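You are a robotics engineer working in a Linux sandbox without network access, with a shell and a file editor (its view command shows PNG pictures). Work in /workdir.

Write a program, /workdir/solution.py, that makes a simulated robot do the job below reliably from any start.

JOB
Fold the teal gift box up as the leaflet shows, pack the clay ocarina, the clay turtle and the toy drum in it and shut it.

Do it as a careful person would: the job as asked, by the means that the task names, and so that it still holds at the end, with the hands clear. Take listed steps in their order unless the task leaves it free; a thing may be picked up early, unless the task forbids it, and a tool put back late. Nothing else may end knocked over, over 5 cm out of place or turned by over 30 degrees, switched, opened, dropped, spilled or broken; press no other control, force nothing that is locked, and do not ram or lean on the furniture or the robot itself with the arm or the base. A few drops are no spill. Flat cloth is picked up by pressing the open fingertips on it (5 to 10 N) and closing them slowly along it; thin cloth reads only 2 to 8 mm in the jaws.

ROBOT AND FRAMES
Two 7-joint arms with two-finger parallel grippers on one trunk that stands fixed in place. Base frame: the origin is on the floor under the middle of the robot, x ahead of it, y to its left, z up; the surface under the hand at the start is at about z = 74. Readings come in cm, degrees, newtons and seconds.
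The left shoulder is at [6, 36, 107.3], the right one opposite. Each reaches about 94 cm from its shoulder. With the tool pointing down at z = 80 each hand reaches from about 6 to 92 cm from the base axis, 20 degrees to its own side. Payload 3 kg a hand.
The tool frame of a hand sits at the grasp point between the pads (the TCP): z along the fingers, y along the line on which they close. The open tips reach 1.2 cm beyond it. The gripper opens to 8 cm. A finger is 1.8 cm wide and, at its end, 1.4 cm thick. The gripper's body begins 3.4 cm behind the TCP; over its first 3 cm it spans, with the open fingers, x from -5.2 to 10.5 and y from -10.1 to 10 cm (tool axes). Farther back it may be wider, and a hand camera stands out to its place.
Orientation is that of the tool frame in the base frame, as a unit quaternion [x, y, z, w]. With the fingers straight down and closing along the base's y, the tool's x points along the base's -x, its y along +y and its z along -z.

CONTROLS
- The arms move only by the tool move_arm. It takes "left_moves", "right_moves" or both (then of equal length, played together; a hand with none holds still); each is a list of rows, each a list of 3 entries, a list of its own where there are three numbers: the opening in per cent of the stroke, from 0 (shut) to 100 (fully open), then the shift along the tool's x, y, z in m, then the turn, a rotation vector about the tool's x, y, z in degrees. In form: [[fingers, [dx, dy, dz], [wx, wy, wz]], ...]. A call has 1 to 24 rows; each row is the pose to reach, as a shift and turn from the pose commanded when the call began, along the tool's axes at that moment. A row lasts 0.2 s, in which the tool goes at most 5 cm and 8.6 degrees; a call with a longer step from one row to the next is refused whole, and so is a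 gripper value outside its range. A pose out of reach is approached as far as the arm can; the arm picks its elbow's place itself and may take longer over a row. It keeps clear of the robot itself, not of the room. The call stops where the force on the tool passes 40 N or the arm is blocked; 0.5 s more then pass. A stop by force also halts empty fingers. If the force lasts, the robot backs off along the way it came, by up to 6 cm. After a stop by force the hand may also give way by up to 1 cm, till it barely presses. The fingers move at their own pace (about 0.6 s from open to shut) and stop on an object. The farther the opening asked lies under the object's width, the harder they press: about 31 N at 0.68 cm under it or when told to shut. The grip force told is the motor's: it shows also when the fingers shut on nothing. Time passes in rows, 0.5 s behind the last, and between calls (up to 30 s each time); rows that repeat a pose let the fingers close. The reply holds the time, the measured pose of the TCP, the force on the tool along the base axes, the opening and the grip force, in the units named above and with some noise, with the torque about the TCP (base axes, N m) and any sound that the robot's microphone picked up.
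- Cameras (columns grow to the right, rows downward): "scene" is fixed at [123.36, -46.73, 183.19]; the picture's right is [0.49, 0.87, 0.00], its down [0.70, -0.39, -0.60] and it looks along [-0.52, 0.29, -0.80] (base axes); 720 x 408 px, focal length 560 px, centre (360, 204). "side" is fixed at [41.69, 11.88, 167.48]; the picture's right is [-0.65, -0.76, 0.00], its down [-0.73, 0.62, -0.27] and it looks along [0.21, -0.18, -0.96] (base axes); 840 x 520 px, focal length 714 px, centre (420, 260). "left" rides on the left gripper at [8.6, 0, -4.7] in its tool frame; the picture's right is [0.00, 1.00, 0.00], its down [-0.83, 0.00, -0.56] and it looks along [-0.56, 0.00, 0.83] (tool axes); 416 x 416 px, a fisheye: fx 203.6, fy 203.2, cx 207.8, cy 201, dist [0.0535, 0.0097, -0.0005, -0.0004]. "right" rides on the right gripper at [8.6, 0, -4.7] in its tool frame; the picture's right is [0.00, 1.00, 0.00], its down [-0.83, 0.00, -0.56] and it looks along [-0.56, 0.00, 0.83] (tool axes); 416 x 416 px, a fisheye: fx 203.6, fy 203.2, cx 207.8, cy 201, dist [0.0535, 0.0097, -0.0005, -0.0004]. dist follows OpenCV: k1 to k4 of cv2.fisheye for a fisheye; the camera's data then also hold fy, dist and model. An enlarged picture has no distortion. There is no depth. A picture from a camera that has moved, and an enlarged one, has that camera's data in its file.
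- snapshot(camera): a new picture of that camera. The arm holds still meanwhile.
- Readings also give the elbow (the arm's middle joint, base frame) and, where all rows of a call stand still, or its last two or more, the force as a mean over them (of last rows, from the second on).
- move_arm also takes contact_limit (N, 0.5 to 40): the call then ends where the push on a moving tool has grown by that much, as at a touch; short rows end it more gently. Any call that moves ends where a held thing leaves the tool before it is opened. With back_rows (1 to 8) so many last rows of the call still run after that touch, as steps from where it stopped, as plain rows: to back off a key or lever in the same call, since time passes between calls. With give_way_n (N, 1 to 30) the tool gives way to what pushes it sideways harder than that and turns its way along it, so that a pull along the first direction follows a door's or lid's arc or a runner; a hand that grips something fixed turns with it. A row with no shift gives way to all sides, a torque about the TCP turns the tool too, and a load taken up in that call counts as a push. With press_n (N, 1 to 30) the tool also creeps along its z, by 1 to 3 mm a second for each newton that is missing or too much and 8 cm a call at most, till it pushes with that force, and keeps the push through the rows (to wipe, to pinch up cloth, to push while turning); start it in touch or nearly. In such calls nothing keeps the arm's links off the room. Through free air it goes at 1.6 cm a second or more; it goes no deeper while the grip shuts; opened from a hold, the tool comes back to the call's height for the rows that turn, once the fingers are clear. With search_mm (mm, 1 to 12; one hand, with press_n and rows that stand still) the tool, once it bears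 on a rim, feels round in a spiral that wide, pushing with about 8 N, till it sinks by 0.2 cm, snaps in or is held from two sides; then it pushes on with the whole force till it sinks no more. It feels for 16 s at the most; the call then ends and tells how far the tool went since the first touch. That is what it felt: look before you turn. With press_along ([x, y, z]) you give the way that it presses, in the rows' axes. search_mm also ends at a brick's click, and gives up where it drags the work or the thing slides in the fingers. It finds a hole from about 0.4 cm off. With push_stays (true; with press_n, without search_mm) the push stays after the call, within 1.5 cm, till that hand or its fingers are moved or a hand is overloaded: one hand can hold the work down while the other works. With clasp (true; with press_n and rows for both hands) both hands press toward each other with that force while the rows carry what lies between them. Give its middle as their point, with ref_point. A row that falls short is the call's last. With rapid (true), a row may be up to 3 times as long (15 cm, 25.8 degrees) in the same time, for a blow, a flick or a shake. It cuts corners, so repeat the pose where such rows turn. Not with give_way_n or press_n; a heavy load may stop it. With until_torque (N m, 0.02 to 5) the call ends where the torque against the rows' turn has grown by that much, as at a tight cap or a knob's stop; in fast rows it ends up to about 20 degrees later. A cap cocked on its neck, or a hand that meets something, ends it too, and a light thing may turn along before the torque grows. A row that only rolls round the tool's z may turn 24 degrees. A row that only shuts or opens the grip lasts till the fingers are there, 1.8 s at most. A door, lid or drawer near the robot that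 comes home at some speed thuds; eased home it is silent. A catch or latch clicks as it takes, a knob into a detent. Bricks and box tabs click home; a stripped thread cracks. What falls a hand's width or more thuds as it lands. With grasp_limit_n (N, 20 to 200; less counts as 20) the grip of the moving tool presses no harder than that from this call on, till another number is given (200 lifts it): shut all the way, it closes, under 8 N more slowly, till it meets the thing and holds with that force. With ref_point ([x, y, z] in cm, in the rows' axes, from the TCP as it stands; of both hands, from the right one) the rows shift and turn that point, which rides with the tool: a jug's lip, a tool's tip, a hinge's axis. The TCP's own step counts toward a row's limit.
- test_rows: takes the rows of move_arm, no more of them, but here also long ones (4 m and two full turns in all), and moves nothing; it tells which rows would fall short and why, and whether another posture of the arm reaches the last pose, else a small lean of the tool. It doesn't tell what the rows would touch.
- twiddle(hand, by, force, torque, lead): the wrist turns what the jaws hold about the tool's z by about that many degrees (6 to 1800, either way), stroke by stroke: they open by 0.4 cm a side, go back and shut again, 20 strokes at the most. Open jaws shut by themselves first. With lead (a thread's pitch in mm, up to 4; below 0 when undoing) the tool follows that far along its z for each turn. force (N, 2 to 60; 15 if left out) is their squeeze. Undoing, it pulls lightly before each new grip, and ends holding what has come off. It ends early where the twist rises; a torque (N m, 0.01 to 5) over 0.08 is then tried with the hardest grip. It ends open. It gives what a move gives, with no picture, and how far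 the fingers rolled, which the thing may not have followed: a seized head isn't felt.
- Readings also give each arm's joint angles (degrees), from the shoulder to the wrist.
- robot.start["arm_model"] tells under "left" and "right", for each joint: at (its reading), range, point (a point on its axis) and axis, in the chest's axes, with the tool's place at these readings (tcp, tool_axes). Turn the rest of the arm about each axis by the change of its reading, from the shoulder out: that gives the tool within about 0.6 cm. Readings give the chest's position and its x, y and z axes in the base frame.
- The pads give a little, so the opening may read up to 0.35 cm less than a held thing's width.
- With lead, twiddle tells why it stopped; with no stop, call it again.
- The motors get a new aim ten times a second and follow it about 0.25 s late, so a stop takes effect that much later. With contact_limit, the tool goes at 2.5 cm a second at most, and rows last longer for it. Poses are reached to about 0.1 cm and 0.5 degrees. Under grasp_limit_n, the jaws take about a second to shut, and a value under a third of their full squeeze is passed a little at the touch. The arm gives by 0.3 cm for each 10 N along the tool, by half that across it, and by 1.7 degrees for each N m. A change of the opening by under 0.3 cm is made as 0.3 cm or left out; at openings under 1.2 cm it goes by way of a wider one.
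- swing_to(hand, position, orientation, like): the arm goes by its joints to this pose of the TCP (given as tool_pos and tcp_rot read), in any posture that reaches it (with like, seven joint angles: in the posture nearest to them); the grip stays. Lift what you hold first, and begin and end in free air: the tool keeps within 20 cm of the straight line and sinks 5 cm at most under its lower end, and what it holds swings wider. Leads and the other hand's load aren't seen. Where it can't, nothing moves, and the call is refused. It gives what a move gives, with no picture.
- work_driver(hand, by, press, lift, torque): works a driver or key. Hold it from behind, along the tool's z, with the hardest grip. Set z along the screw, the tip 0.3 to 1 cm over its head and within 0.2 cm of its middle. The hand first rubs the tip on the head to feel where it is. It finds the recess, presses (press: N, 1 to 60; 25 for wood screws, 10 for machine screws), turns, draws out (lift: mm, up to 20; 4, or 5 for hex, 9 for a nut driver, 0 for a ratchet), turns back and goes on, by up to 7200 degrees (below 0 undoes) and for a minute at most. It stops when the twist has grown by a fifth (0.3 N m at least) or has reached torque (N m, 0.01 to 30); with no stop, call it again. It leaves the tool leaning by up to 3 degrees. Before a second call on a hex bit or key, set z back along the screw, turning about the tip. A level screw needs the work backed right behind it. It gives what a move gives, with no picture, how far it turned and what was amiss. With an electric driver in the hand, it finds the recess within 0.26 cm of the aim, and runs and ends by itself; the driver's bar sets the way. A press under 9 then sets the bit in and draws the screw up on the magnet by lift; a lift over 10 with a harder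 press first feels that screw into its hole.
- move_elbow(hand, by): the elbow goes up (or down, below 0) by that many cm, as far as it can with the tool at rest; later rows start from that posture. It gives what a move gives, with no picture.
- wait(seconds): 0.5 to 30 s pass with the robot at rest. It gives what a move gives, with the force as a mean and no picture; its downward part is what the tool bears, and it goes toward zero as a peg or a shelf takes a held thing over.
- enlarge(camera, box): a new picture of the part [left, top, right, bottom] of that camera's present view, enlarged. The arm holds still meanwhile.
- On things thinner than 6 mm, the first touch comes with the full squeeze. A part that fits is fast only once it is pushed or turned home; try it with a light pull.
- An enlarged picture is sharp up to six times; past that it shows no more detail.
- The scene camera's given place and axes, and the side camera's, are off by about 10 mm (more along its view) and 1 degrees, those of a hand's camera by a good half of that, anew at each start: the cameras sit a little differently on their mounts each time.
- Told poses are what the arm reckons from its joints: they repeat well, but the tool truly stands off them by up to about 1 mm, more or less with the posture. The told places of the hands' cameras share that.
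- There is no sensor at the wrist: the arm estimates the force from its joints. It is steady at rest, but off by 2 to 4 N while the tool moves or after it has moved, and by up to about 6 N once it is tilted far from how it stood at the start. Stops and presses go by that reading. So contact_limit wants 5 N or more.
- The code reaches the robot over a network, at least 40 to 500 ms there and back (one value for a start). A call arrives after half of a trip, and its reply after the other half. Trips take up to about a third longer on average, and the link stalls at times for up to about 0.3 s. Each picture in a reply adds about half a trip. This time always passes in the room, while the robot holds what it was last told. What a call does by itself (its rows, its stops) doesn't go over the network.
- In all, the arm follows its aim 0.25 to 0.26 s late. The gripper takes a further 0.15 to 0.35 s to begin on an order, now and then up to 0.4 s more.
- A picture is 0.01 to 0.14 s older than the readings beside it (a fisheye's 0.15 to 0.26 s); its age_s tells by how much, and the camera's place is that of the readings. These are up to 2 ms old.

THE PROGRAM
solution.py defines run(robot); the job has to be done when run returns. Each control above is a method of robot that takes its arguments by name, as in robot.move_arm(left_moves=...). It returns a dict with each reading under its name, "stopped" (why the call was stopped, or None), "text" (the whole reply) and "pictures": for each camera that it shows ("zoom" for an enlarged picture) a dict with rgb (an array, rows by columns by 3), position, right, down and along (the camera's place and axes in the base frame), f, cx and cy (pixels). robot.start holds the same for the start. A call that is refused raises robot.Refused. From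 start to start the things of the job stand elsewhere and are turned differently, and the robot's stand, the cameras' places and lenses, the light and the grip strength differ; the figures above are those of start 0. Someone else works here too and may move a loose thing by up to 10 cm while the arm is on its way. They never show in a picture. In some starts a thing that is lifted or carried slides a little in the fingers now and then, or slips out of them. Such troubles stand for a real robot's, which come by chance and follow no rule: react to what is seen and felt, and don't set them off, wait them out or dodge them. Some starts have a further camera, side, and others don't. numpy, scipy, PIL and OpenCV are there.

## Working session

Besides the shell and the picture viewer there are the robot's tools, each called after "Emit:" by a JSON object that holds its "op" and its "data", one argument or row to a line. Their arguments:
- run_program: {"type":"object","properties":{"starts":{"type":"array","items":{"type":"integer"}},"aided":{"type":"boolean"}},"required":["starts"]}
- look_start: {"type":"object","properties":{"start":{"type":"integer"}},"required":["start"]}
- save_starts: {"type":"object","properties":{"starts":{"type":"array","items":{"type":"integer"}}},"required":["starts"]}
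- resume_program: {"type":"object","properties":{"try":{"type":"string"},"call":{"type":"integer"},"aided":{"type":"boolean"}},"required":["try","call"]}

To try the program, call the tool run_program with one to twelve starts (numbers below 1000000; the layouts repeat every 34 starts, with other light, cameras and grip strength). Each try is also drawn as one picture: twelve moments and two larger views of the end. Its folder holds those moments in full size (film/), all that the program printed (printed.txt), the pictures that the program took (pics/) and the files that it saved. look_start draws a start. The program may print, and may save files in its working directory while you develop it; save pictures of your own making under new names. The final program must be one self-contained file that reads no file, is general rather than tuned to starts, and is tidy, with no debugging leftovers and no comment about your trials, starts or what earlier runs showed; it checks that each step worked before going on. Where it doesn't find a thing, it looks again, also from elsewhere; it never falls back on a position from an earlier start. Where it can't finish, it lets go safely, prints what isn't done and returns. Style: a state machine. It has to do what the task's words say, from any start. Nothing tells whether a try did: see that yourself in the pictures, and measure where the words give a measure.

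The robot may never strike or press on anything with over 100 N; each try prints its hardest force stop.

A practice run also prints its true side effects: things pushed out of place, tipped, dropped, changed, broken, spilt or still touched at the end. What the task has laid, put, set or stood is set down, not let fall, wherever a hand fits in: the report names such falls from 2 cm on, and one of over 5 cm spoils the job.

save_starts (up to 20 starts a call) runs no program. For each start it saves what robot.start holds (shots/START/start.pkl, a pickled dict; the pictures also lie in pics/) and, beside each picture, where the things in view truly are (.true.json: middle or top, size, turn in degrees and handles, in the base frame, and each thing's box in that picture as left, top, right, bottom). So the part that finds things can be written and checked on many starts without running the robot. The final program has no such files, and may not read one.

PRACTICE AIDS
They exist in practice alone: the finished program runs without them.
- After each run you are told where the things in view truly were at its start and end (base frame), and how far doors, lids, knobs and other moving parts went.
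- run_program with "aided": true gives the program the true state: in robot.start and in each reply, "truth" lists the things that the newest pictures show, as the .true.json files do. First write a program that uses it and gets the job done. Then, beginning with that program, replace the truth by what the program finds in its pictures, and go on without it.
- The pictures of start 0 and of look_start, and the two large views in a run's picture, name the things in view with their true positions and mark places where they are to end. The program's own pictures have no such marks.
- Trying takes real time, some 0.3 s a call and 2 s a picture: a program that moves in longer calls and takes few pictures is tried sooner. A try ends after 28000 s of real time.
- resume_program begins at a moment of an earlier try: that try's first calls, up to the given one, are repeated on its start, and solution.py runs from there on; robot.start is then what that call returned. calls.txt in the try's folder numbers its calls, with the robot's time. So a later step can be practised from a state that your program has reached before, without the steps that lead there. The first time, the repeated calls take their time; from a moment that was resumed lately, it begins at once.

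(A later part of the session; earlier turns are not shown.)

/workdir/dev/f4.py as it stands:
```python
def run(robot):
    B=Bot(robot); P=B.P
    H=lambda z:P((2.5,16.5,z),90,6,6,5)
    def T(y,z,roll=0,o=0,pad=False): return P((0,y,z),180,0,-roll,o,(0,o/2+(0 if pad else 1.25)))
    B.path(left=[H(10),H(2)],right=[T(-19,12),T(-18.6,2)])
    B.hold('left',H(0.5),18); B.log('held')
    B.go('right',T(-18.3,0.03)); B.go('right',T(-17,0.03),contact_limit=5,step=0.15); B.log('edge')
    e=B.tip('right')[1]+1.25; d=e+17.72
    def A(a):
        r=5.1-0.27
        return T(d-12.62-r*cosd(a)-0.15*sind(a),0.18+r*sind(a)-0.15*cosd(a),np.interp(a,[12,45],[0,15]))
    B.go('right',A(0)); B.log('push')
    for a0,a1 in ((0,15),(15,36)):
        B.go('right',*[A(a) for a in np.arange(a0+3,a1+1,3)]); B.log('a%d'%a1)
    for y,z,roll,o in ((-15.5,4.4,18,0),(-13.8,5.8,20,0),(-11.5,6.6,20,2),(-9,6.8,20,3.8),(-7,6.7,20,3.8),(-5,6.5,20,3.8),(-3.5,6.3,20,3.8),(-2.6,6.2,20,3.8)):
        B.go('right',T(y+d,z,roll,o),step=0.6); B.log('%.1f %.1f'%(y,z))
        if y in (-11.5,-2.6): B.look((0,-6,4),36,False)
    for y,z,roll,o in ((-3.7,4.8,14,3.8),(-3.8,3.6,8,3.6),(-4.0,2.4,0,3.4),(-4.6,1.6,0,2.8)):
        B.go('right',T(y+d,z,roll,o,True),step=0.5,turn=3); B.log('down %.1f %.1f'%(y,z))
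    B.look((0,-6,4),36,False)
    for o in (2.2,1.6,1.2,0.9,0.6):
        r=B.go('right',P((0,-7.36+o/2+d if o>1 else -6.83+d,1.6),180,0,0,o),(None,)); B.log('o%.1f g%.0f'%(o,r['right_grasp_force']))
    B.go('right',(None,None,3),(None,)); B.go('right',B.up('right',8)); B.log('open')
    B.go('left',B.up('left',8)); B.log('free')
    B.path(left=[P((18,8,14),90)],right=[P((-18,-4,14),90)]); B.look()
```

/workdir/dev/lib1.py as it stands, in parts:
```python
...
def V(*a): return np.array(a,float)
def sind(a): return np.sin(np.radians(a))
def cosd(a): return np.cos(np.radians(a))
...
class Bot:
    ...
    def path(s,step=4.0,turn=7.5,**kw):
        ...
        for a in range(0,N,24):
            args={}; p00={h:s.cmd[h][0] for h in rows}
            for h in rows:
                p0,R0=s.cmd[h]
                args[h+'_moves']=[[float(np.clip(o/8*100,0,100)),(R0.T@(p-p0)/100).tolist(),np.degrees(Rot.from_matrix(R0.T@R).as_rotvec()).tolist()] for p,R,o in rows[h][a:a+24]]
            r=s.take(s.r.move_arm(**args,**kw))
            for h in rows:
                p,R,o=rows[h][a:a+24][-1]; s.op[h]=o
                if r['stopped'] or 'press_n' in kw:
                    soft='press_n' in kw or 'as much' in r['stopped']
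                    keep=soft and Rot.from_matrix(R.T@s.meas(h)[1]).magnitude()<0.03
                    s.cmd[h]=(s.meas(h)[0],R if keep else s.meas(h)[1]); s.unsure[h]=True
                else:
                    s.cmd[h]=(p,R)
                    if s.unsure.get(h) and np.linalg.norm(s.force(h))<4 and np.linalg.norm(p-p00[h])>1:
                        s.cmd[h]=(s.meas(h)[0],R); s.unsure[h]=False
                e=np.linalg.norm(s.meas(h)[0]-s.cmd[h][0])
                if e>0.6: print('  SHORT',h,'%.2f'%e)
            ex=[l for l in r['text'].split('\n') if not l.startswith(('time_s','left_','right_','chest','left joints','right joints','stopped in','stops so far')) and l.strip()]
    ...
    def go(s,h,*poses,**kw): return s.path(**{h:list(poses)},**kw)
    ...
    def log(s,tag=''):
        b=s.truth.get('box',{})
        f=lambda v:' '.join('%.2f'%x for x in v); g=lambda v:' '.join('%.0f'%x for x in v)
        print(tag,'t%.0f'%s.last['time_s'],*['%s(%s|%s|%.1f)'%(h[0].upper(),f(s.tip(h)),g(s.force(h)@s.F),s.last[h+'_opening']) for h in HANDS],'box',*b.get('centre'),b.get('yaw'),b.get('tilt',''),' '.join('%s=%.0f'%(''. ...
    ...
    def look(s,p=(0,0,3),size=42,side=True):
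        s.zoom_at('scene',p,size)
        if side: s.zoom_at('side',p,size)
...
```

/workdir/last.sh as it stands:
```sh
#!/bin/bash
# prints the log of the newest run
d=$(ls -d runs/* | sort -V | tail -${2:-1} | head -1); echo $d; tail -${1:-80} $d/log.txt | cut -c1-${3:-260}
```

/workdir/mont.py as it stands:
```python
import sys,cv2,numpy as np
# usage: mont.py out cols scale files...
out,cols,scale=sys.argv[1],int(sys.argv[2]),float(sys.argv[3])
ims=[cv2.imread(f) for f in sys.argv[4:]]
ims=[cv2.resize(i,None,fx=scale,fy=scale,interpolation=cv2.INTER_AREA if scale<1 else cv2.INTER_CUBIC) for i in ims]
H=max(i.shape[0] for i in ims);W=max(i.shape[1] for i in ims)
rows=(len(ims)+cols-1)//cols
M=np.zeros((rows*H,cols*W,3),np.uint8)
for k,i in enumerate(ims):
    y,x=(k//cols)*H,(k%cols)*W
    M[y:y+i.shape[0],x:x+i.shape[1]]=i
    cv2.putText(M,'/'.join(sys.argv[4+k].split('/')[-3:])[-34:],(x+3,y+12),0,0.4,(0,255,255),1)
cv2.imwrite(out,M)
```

View /workdir/v/a.png

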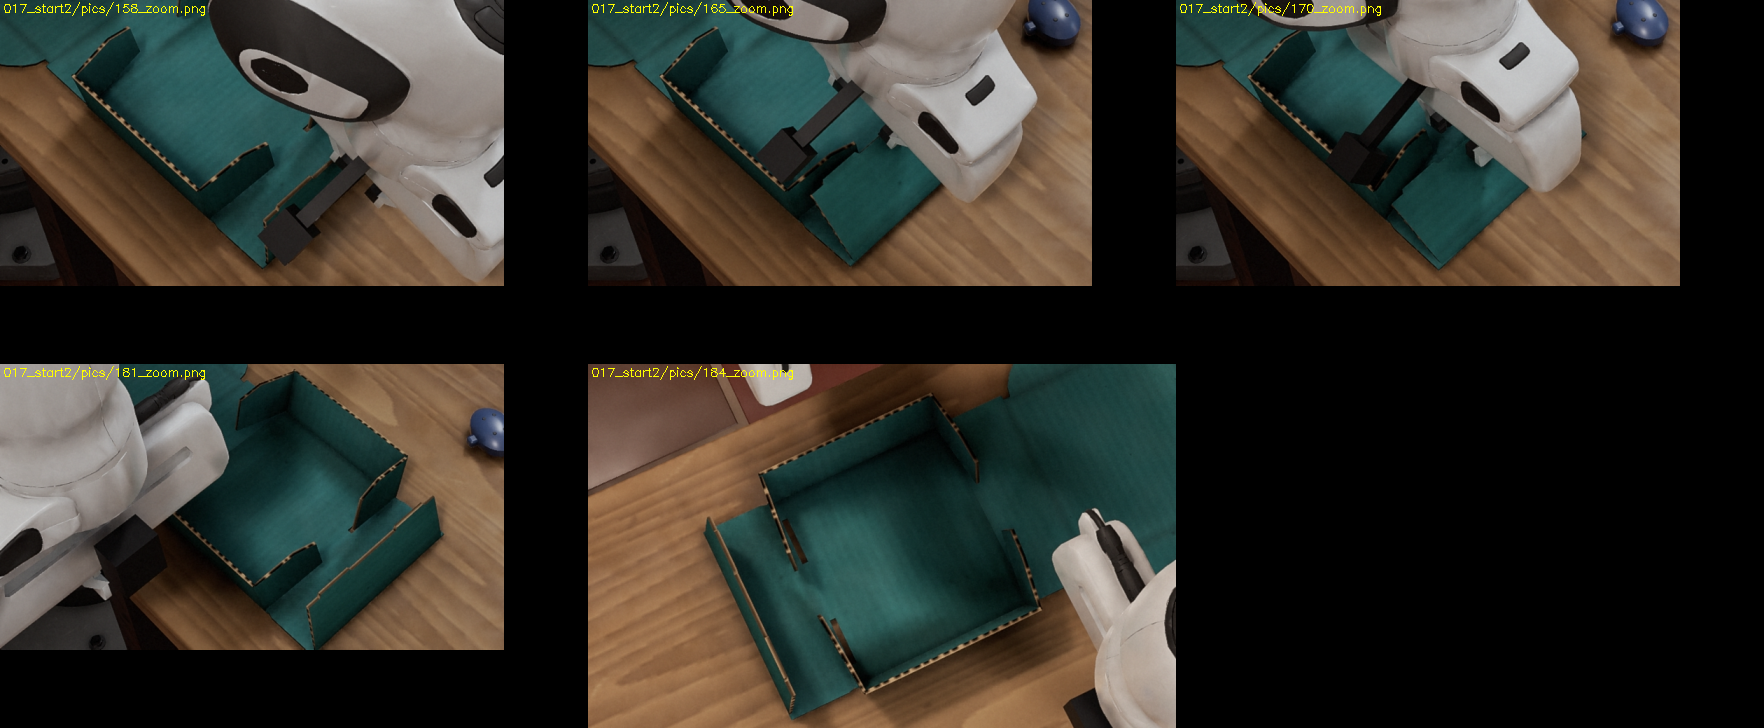

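```bash
cd /workdir
python3 - <<'E'
s=open('/workdir/dev/lib1.py').read()
s=s.replace("if r['stopped'] or 'press_n' in kw:\n","if r['stopped'] or 'press_n' in kw or h+' hand out of reach' in r['text']:\n").replace("'as much' in r['stopped']\n","'as much' in (r['stopped'] or '')\n")
open('/workdir/dev/lib1.py','w').write(s)
s=open('/workdir/dev/f4.py').read()
a=s.index('    def A(a):'); b=s.index('    for y,z,roll,o in ((-3.7')
s=s[:a]+'''    def A(th,psi,r=5.0,roll=0,o=0):
        a=th+psi
        return T(d-7.16-5.3*cosd(th)-r*cosd(a)-0.15*sind(a),0.18+5.3*sind(th)+r*sind(a)-0.15*cosd(a),roll,o)
    keys=[(0,0,5,0,0),(2,15,5,0,0),(4,40,5,0,0),(15,43,5,0,0),(30,46,4.95,0,0),(50,48,4.6,0,0),(70,49,4.0,10,2),(90,50,3.7,20,3.8),(91,70,4.0,20,3.8),(91,83,4.4,20,3.8)]
    B.go('right',A(*keys[0])); B.log('push')
    for k0,k1 in zip(keys,keys[1:]):
        n=int(max(abs(k1[0]-k0[0])*2,abs(k1[1]-k0[1]))/4)+1
        B.go('right',*[A(*(V(*k0)+(V(*k1)-V(*k0))*t)) for t in np.linspace(0,1,n+1)[1:]]); B.log(str(k1[:2]))
        if k1[:2] in ((90,50),(91,83)): B.look((0,-6,4),36,False)
'''+s[b:]
open('/workdir/dev/f4.py','w').write(s)
E
cat dev/lib1.py dev/f4.py > solution.py
```

```text
(no output)
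```

Emit:
{"op": "resume_program", "data": {
  "try": "016_start2",
  "call": 115,
  "aided": true
}}

```text
start 2: the program ran to its end; ended at 239 s after 36 calls; force stops 0; side effects: none; picture: runs/018_start2/film.png
truly, at the start (base frame, cm): teal gift box middle [59.5, -3.9, 74.1], turned 91.0 degrees; clay ocarina middle [64.4, 14.5, 75.1], turned -19.0 degrees; teal gift box inside top [59.3, -3.9, 74.3], turned 91.0 degrees; clay turtle middle [65.9, 21.5, 75.1], turned 170.0 degrees; toy drum middle [43.8, 14.4, 75.1], turned 152.0 degrees; leaflet middle [59.8, 38.0, 87.3], turned 5.0 degrees; teal gift box left back ear middle [50.0, -14.4, 74.1], turned to 0.0 degrees (shut 90.0, open 0.0); teal gift box left side middle [59.7, -14.1, 74.1], turned to -0.0 degrees (shut 90.0, open 0.0); teal gift box back wall middle [49.7, -4.2, 74.1], turned to -0.0 degrees (shut 90.0, open 0.0); teal gift box left lid wing middle [40.5, -13.5, 74.1], turned to 0.0 degrees (shut 90.0, open 0.0); teal gift box lid middle [40.5, -4.4, 74.1], turned to 0.0 degrees (shut 90.0, open 0.0); teal gift box left front ear middle [69.5, -13.9, 74.1], turned to -0.0 degrees (shut 90.0, open 0.0); teal gift box right back ear middle [49.5, 6.0, 74.1], turned to 0.0 degrees (shut 90.0, open 0.0); teal gift box front wall middle [69.2, -3.7, 74.1], turned to -0.0 degrees (shut 90.0, open 0.0); teal gift box lid flap middle [31.8, -4.6, 74.1], turned to 0.0 degrees (shut 90.0, open 0.0); teal gift box right lid wing middle [40.0, 4.7, 74.1], turned to 0.0 degrees (shut 90.0, open 0.0)
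truly, at the end (base frame, cm): teal gift box middle [56.3, -3.9, 74.2], turned 91.0 degrees; clay ocarina middle [64.4, 14.5, 75.1], turned -19.0 degrees; teal gift box inside top [56.1, -3.9, 74.3], turned 91.0 degrees; clay turtle middle [65.9, 21.5, 75.1], turned 170.0 degrees; toy drum middle [43.8, 14.4, 75.1], turned 152.0 degrees; teal gift box left side middle [56.3, -11.9, 76.7], turned to 81.7 degrees (shut 90.0, open 0.0); teal gift box right back ear middle [49.0, 1.5, 77.3], turned to 83.3 degrees (shut 90.0, open 0.0); teal gift box left front ear middle [63.4, -9.0, 77.1], turned to 84.5 degrees (shut 90.0, open 0.0); teal gift box right side middle [56.1, 4.4, 76.7], turned to 75.2 degrees (shut 90.0, open 0.0); teal gift box left back ear middle [49.1, -9.2, 77.1], turned to 83.1 degrees (shut 90.0, open 0.0); teal gift box right lid wing middle [36.9, 5.0, 74.2], turned to 1.3 degrees (shut 90.0, open 0.0); teal gift box right front ear middle [63.2, 1.7, 77.4], turned to 84.9 degrees (shut 90.0, open 0.0); teal gift box back wall middle [46.5, -4.0, 74.2], turned to 0.1 degrees (shut 90.0, open 0.0); teal gift box front wall middle [66.0, -3.8, 74.2], turned to -0.8 degrees (shut 90.0, open 0.0); teal gift box wall top middle [68.9, -3.8, 74.2], turned to 8.1 degrees (shut 90.0, open 0.0); teal gift box inner wall middle [71.7, -3.7, 74.5], turned to -1.5 degrees (shut 90.0, open 0.0)
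truly, parts that move: teal gift box left back ear turns from 90 (shut) to 0 (open) degrees: 0 at the start, 0 to 83.1 on the way, 83.1 at the end; teal gift box left side turns from 90 (shut) to 0 (open) degrees: -0 at the start, -0 to 81.8 on the way, 81.7 at the end; teal gift box back wall turns from 90 (shut) to 0 (open) degrees: -0 at the start, -0 to 0.8 on the way, 0.1 at the end; teal gift box left lid wing turns from 90 (shut) to 0 (open) degrees: 0 at the start, 0 to 0.1 on the way, 0.1 at the end; teal gift box lid turns from 90 (shut) to 0 (open) degrees: 0 at the start, 0 to 0.2 on the way, 0.1 at the end; teal gift box left front ear turns from 90 (shut) to 0 (open) degrees: -0 at the start, -0 to 84.5 on the way, 84.5 at the end; teal gift box right back ear turns from 90 (shut) to 0 (open) degrees: 0 at the start, 0 to 83.3 on the way, 83.3 at the end; teal gift box front wall turns from 90 (shut) to 0 (open) degrees: -0 at the start, -1.1 to 12.8 on the way, -0.8 at the end
```

```bash
cd /workdir && ./last.sh | sed -E 's/ (lbe|rbe|rlw|llw)=-?[0-9]+//g; s/L\([^)]*\) //'; d=$(ls -d runs/* | sort -V | tail -1); python3 mont.py v/a.png 3 0.7 $(ls $d/pics/*zoom.png | tail -5)
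```

```text
runs/018_start2
held t193 R(0.07 -19.85 2.06|-0 -1 2|0.0) box 56.3 -3.8 74.2 91.0 0 lfe=84
edge t196 R(0.06 -19.21 0.11|-0 -0 1|0.0) box 56.3 -3.8 74.2 91.0 0 lfe=84
push t197 R(-0.05 -19.14 0.12|1 -5 1|0.0) box 56.3 -3.9 74.2 91.0 0 lfe=84
(2, 15) t198 R(-0.08 -18.99 1.79|1 -6 0|0.0) box 56.3 -3.9 74.3 91.0 1 bw=1 fw=4 iw=3 lfe=84 wt=3
(4, 40) t200 R(-0.08 -17.89 4.17|2 -8 1|0.0) box 56.3 -3.9 74.2 91.0 0 fw=9 iw=14 lfe=84 rfe=85 wt=16
(15, 43) t202 R(-0.08 -16.68 5.75|-0 -3 0|0.0) box 56.3 -3.9 74.2 91.0 0 fw=13 iw=14 lfe=84 rfe=85 wt=29
(30, 46) t204 R(0.05 -14.46 7.58|-0 -1 1|0.0) box 56.3 -3.9 74.2 91.0 0 fw=-1 iw=-2 lfe=84 rfe=85 wt=8
(50, 48) t207 R(0.11 -11.42 8.74|1 -2 -0|0.0) box 56.3 -3.9 74.2 91.0 0 fw=-1 iw=-2 lfe=84 rfe=85 wt=8
(70, 49) t211 R(0.09 -9.43 8.28|-0 -1 2|2.1) box 56.3 -3.9 74.2 91.0 0 fw=-1 iw=-2 lfe=84 rfe=85 wt=8
(90, 50) t214 R(0.09 -7.42 6.90|-1 -1 2|3.7) box 56.3 -3.9 74.2 91.0 0 fw=-1 iw=-2 lfe=84 rfe=85 wt=8
(91, 70) t216 R(0.08 -6.39 5.77|-1 -0 2|3.7) box 56.3 -3.9 74.2 91.0 0 fw=-1 iw=-2 lfe=84 rfe=85 rs=75 wt=8
(91, 83) t217 R(0.11 -5.76 4.94|-1 -0 2|3.7) box 56.3 -3.9 74.2 91.0 0 fw=-1 iw=-2 lfe=84 ls=82 rfe=85 rs=75 wt=8
down -3.7 4.8 t218 R(0.10 -5.70 4.31|-1 1 1|3.7) box 56.3 -3.9 74.2 91.0 0 fw=-1 iw=-2 lfe=84 ls=82 rfe=85 rs=75 wt=8
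down -3.8 3.6 t220 R(0.06 -5.69 3.18|1 1 0|3.7) box 56.3 -3.9 74.2 91.0 0 fw=-1 iw=-2 lfe=84 ls=82 rfe=85 rs=75 wt=8
down -4.0 2.4 t222 R(0.11 -5.80 2.21|0 -1 -0|3.4) box 56.3 -3.9 74.2 91.0 0 fw=-1 iw=-2 lfe=84 ls=82 rfe=85 rs=75 wt=8
down -4.6 1.6 t223 R(0.07 -6.06 1.41|0 -0 1|2.8) box 56.3 -3.9 74.2 91.0 0 fw=-1 iw=-2 lfe=84 ls=82 rfe=85 rs=75 wt=8
o2.2 g0 t225 R(0.04 -6.34 1.43|1 0 1|2.2) box 56.3 -3.9 74.2 91.0 0 fw=-1 iw=-2 lfe=84 ls=82 rfe=85 rs=75 wt=8
o1.6 g0 t226 R(0.05 -6.59 1.45|1 1 1|1.6) box 56.3 -3.9 74.2 91.0 0 fw=-1 iw=-2 lfe=84 ls=82 rfe=85 rs=75 wt=8
o1.2 g0 t228 R(0.11 -6.81 1.41|0 1 0|1.2) box 56.3 -3.9 74.2 91.0 0 fw=-1 iw=-2 lfe=84 ls=82 rfe=85 rs=75 wt=8
o0.9 g0 t229 R(0.04 -6.90 1.48|0 0 0|1.0) box 56.3 -3.9 74.2 91.0 0 fw=-1 iw=-2 lfe=84 ls=82 rfe=85 rs=75 wt=8
o0.6 g0 t231 R(0.12 -6.93 1.42|-1 -0 0|0.5) box 56.3 -3.9 74.2 91.0 0 fw=-1 iw=-2 lfe=84 ls=82 rfe=85 rs=75 wt=8
open t233 R(0.06 -6.93 9.48|1 0 0|3.0) box 56.3 -3.9 74.2 91.0 0 fw=-1 lfe=84 rfe=85 wt=8
free t234 R(0.11 -6.96 9.40|1 0 -0|3.0) box 56.3 -3.9 74.2 91.0 0 fw=-1 iw=-2 lfe=84 ls=82 rfe=85 rs=75 wt=8
```

View /workdir/v/a.png

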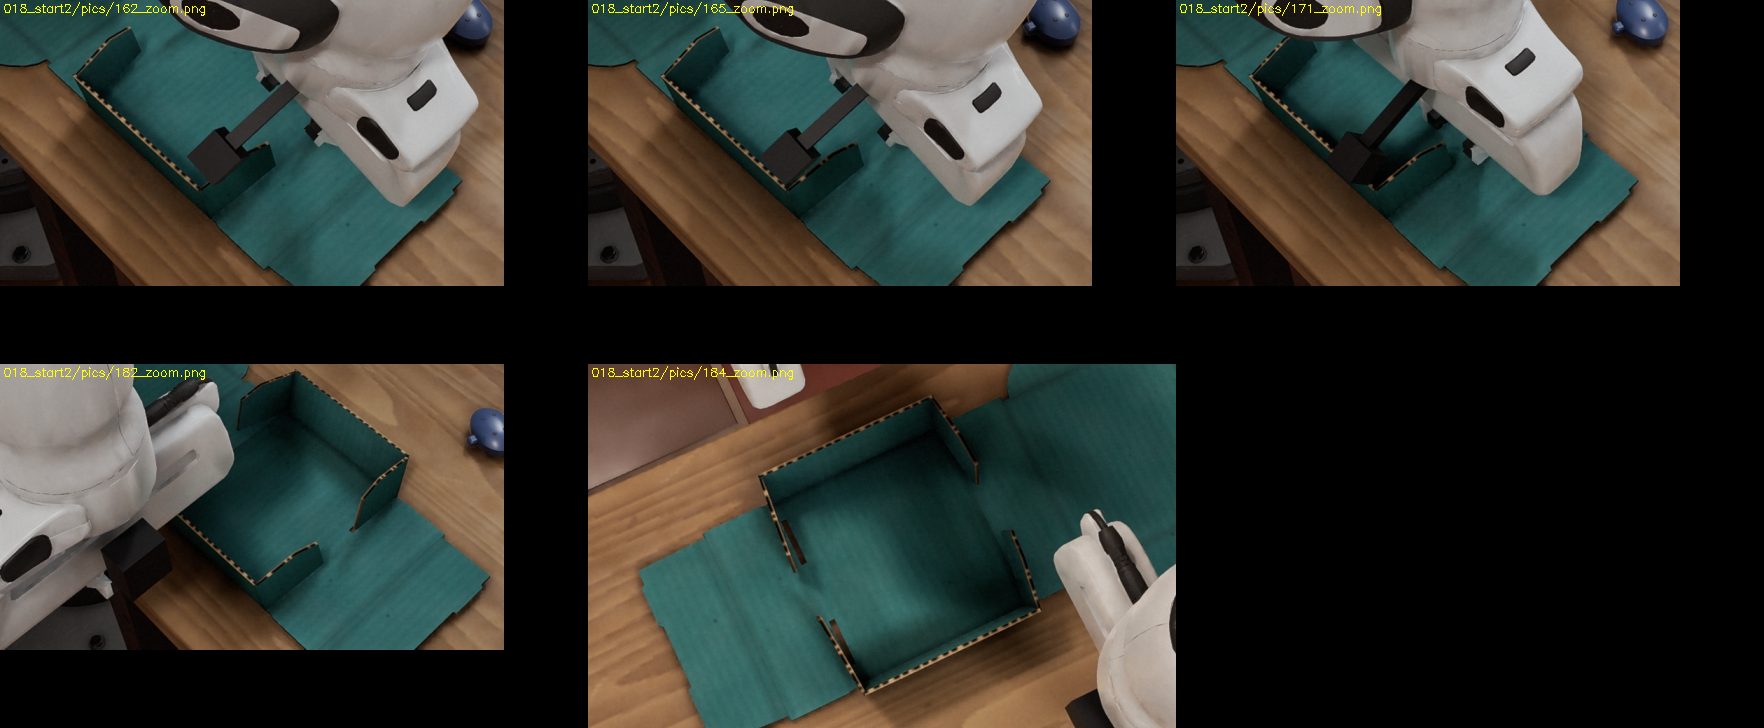

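```bash
cd /workdir && python3 - <<'E'
s=open('/workdir/dev/f4.py').read()
a=s.index('    def A(th'); b=s.index('    B.go(\'right\',A(*keys[0]))')
s=s[:a]+'''    def A(th,psi,res=0,roll=0,o=0):
        a=th+psi; r=5.0; b=max(a,90)
        return T(d-7.16-5.3*cosd(th)-r*cosd(a)-0.15*sind(a)+res*cosd(b),0.18+5.3*sind(th)+r*sind(a)-0.15*cosd(a)-res*sind(b),roll,o)
    keys=[(0,0,0,0,0),(0,15,0,0,0),(0,36,0,3,0),(0,52,0.5,10,0),(0,66,1.5,16,0),(12,66,1.5,18,0),(25,66,1.5,20,0),(45,66,1.4,20,1),(70,66,1.3,20,3),(90,66,1.2,20,3.8),(91,83,0.6,20,3.8)]
'''+s[b:]
s=s.replace("in ((90,50),(91,83))","in ((90,66),)").replace("0.03","0.0").replace("0.18+","0.15+")
open('/workdir/dev/f4.py','w').write(s)
E
cat > lg.sh <<'E'
#!/bin/bash
# lg.sh 'regex of angle keys to drop' [L|R hand to drop]
./last.sh 200 | sed -E "s/ ($1)=-?[0-9]+//g; s/${2:-Q}\([^)]*\) //"
E
chmod +x lg.sh; cat dev/lib1.py dev/f4.py > solution.py
```

```text
(no output)
```

Emit:
{"op": "resume_program", "data": {
  "try": "016_start2",
  "call": 115,
  "aided": true
}}

```text
start 2: the program ran to its end; ended at 237 s after 36 calls; force stops 0; side effects: none; picture: runs/019_start2/film.png
truly, at the start (base frame, cm): teal gift box middle [59.5, -3.9, 74.1], turned 91.0 degrees; clay ocarina middle [64.4, 14.5, 75.1], turned -19.0 degrees; teal gift box inside top [59.3, -3.9, 74.3], turned 91.0 degrees; clay turtle middle [65.9, 21.5, 75.1], turned 170.0 degrees; toy drum middle [43.8, 14.4, 75.1], turned 152.0 degrees; leaflet middle [59.8, 38.0, 87.3], turned 5.0 degrees; teal gift box left back ear middle [50.0, -14.4, 74.1], turned to 0.0 degrees (shut 90.0, open 0.0); teal gift box left side middle [59.7, -14.1, 74.1], turned to -0.0 degrees (shut 90.0, open 0.0); teal gift box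 back wall middle [49.7, -4.2, 74.1], turned to -0.0 degrees (shut 90.0, open 0.0); teal gift box left lid wing middle [40.5, -13.5, 74.1], turned to 0.0 degrees (shut 90.0, open 0.0); teal gift box lid middle [40.5, -4.4, 74.1], turned to 0.0 degrees (shut 90.0, open 0.0); teal gift box left front ear middle [69.5, -13.9, 74.1], turned to -0.0 degrees (shut 90.0, open 0.0); teal gift box right back ear middle [49.5, 6.0, 74.1], turned to 0.0 degrees (shut 90.0, open 0.0); teal gift box front wall middle [69.2, -3.7, 74.1], turned to -0.0 degrees (shut 90.0, open 0.0); teal gift box lid flap middle [31.8, -4.6, 74.1], turned to 0.0 degrees (shut 90.0, open 0.0); teal gift box right lid wing middle [40.0, 4.7, 74.1], turned to 0.0 degrees (shut 90.0, open 0.0)
truly, at the end (base frame, cm): teal gift box middle [56.2, -4.0, 74.2], turned 91.0 degrees; clay ocarina middle [64.4, 14.5, 75.1], turned -19.0 degrees; teal gift box inside top [56.0, -4.0, 74.3], turned 91.0 degrees; clay turtle middle [65.9, 21.5, 75.1], turned 170.0 degrees; toy drum middle [43.8, 14.4, 75.1], turned 152.0 degrees; teal gift box left side middle [56.3, -12.1, 76.7], turned to 80.0 degrees (shut 90.0, open 0.0); teal gift box right back ear middle [49.0, 1.5, 77.4], turned to 83.1 degrees (shut 90.0, open 0.0); teal gift box left front ear middle [63.4, -9.1, 77.2], turned to 84.6 degrees (shut 90.0, open 0.0); teal gift box right side middle [56.1, 4.3, 76.6], turned to 75.4 degrees (shut 90.0, open 0.0); teal gift box left back ear middle [49.1, -9.4, 77.2], turned to 82.9 degrees (shut 90.0, open 0.0); teal gift box right lid wing middle [36.9, 4.9, 74.2], turned to 1.3 degrees (shut 90.0, open 0.0); teal gift box inner wall middle [67.8, -3.9, 77.6], turned to 10.2 degrees (shut 90.0,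 open 0.0); teal gift box right front ear middle [63.2, 1.6, 77.4], turned to 85.0 degrees (shut 90.0, open 0.0); teal gift box back wall middle [46.5, -4.1, 74.2], turned to -0.3 degrees (shut 90.0, open 0.0); teal gift box front wall middle [65.9, -3.9, 74.3], turned to 3.8 degrees (shut 90.0, open 0.0); teal gift box wall top middle [68.4, -3.8, 74.8], turned to 89.2 degrees (shut 90.0, open 0.0)
truly, parts that move: teal gift box left back ear turns from 90 (shut) to 0 (open) degrees: 0 at the start, 0 to 83.1 on the way, 82.9 at the end; teal gift box left side turns from 90 (shut) to 0 (open) degrees: -0 at the start, -0 to 81.8 on the way, 80 at the end; teal gift box back wall turns from 90 (shut) to 0 (open) degrees: -0 at the start, -0.5 to 5.9 on the way, -0.3 at the end; teal gift box left lid wing turns from 90 (shut) to 0 (open) degrees: 0 at the start, 0 to 0.1 on the way, 0.1 at the end; teal gift box lid turns from 90 (shut) to 0 (open) degrees: 0 at the start, 0 to 0.9 on the way, 0.2 at the end; teal gift box left front ear turns from 90 (shut) to 0 (open) degrees: -0 at the start, -0 to 102.7 on the way, 84.6 at the end; teal gift box right back ear turns from 90 (shut) to 0 (open) degrees: 0 at the start, 0 to 83.3 on the way, 83.1 at the end; teal gift box front wall turns from 90 (shut) to 0 (open) degrees: -0 at the start, -0 to 15.6 on the way, 3.8 at the end
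```

```bash
cd /workdir && ./lg.sh 'lbe|rbe|rlw|llw' L
```

```text
runs/019_start2
held t194 R(0.04 -19.85 2.12|0 -1 2|0.0) box 56.3 -3.8 74.2 91.0 0 lfe=84
edge t196 R(0.10 -19.22 0.11|0 -1 0|0.0) box 56.3 -3.9 74.2 91.0 0 lfe=84
push t197 R(-0.07 -19.11 0.05|1 -7 1|0.0) box 56.3 -4.0 74.2 91.0 0 lfe=84
(0, 15) t198 R(-0.14 -18.97 1.34|0 -6 0|0.0) box 56.2 -4.0 74.4 91.0 2 bw=2 fw=3 iw=1 lfe=84 wt=1
(0, 36) t200 R(-0.18 -18.35 3.10|-0 -8 0|0.0) box 56.2 -4.0 74.2 91.0 0 fw=8 iw=10 lfe=84 wt=10
(0, 52) t202 R(-0.17 -17.47 3.66|-1 -8 5|0.0) box 56.2 -4.0 74.2 91.0 0 iw=18 lfe=84 rfe=85 wt=28
(0, 66) t203 R(-0.15 -16.14 2.99|0 -5 4|0.0) box 56.2 -4.0 74.2 91.0 0 iw=25 lfe=84 rfe=85 wt=35
(12, 66) t205 R(-0.06 -14.96 4.29|-1 -3 1|0.0) box 56.2 -4.0 74.2 91.0 0 fw=10 iw=24 lfe=84 rfe=85 wt=38
(25, 66) t207 R(-0.03 -13.56 5.46|-2 -4 2|0.0) box 56.2 -4.0 74.4 91.0 2 bw=2 fw=14 iw=24 lfe=84 rfe=85 wt=51
(45, 66) t210 R(-0.02 -11.61 6.64|-1 -4 3|0.9) box 56.2 -4.0 75.1 91.0 7 bw=6 fw=16 iw=22 lfe=84 l=1 rfe=85 wt=80
(70, 66) t213 R(0.06 -9.24 6.85|1 -1 2|3.0) box 56.2 -4.0 74.2 91.0 0 fw=3 iw=14 lfe=84 rfe=85 wt=80
(90, 66) t216 R(0.04 -6.98 6.18|-2 -1 6|3.7) box 56.2 -4.0 74.2 91.0 0 iw=19 lfe=84 rfe=85 rs=75 wt=99
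(91, 83) t218 R(0.10 -5.78 5.02|-1 1 6|3.7) box 56.2 -4.0 74.2 91.0 0 iw=21 lfe=84 ls=82 rfe=85 rs=75 wt=116
down -3.7 4.8 t219 R(0.05 -5.73 4.40|1 1 3|3.7) box 56.2 -4.0 74.2 91.0 0 iw=20 lfe=84 ls=82 rfe=85 rs=75 wt=122
down -3.8 3.6 t220 R(0.01 -5.78 3.31|1 0 3|3.7) box 56.3 -4.0 74.2 91.0 0 iw=20 lfe=88 ls=82 rfe=88 rs=75 wt=131
down -4.0 2.4 t221 R(0.06 -5.84 2.32|1 -1 2|3.4) box 56.3 -4.0 74.2 91.0 0 fw=1 iw=20 lfe=94 ls=82 rfe=94 rs=75 wt=139
down -4.6 1.6 t222 R(0.06 -6.15 1.59|1 0 4|2.8) box 56.3 -4.0 74.2 91.0 0 iw=19 lfe=100 ls=82 rfe=100 rs=75 wt=148
o2.2 g1 t224 R(0.06 -6.47 1.55|2 -1 3|2.2) box 56.3 -4.0 74.2 91.0 0 fw=3 iw=19 lfe=103 ls=81 rfe=102 rs=75 wt=148
o1.6 g1 t225 R(0.02 -6.78 1.55|1 0 3|1.6) box 56.3 -4.0 74.2 91.0 0 fw=3 iw=18 lfe=102 ls=81 rfe=102 rs=75 wt=149
o1.2 g0 t227 R(0.03 -6.90 1.52|2 -0 2|1.2) box 56.3 -4.0 74.2 91.0 0 fw=2 iw=18 lfe=102 ls=81 rfe=102 rs=75 wt=150
o0.9 g1 t228 R(-0.00 -7.05 1.50|1 -0 2|0.9) box 56.3 -4.0 74.2 91.0 0 fw=2 iw=18 lfe=102 ls=81 rfe=102 rs=75 wt=150
o0.6 g1 t230 R(-0.00 -7.04 1.53|1 -1 2|0.6) box 56.3 -4.0 74.2 91.0 0 fw=2 iw=17 lfe=103 ls=80 rfe=102 rs=75 wt=151
open t232 R(-0.02 -6.99 9.48|2 -1 -0|3.0) box 56.3 -4.0 74.2 91.0 0 fw=4 iw=10 lfe=85 rfe=85 wt=90
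free t233 R(-0.00 -7.07 9.44|2 0 0|3.0) box 56.2 -4.0 74.2 91.0 0 fw=4 iw=10 lfe=85 ls=80 rfe=85 rs=75 wt=89
```

```bash
cd /workdir; ls
```

```text
dev
geo0.py
last.sh
lg.sh
mont.py
pics
runs
shots
show0.py
solution.py
start0
v
```

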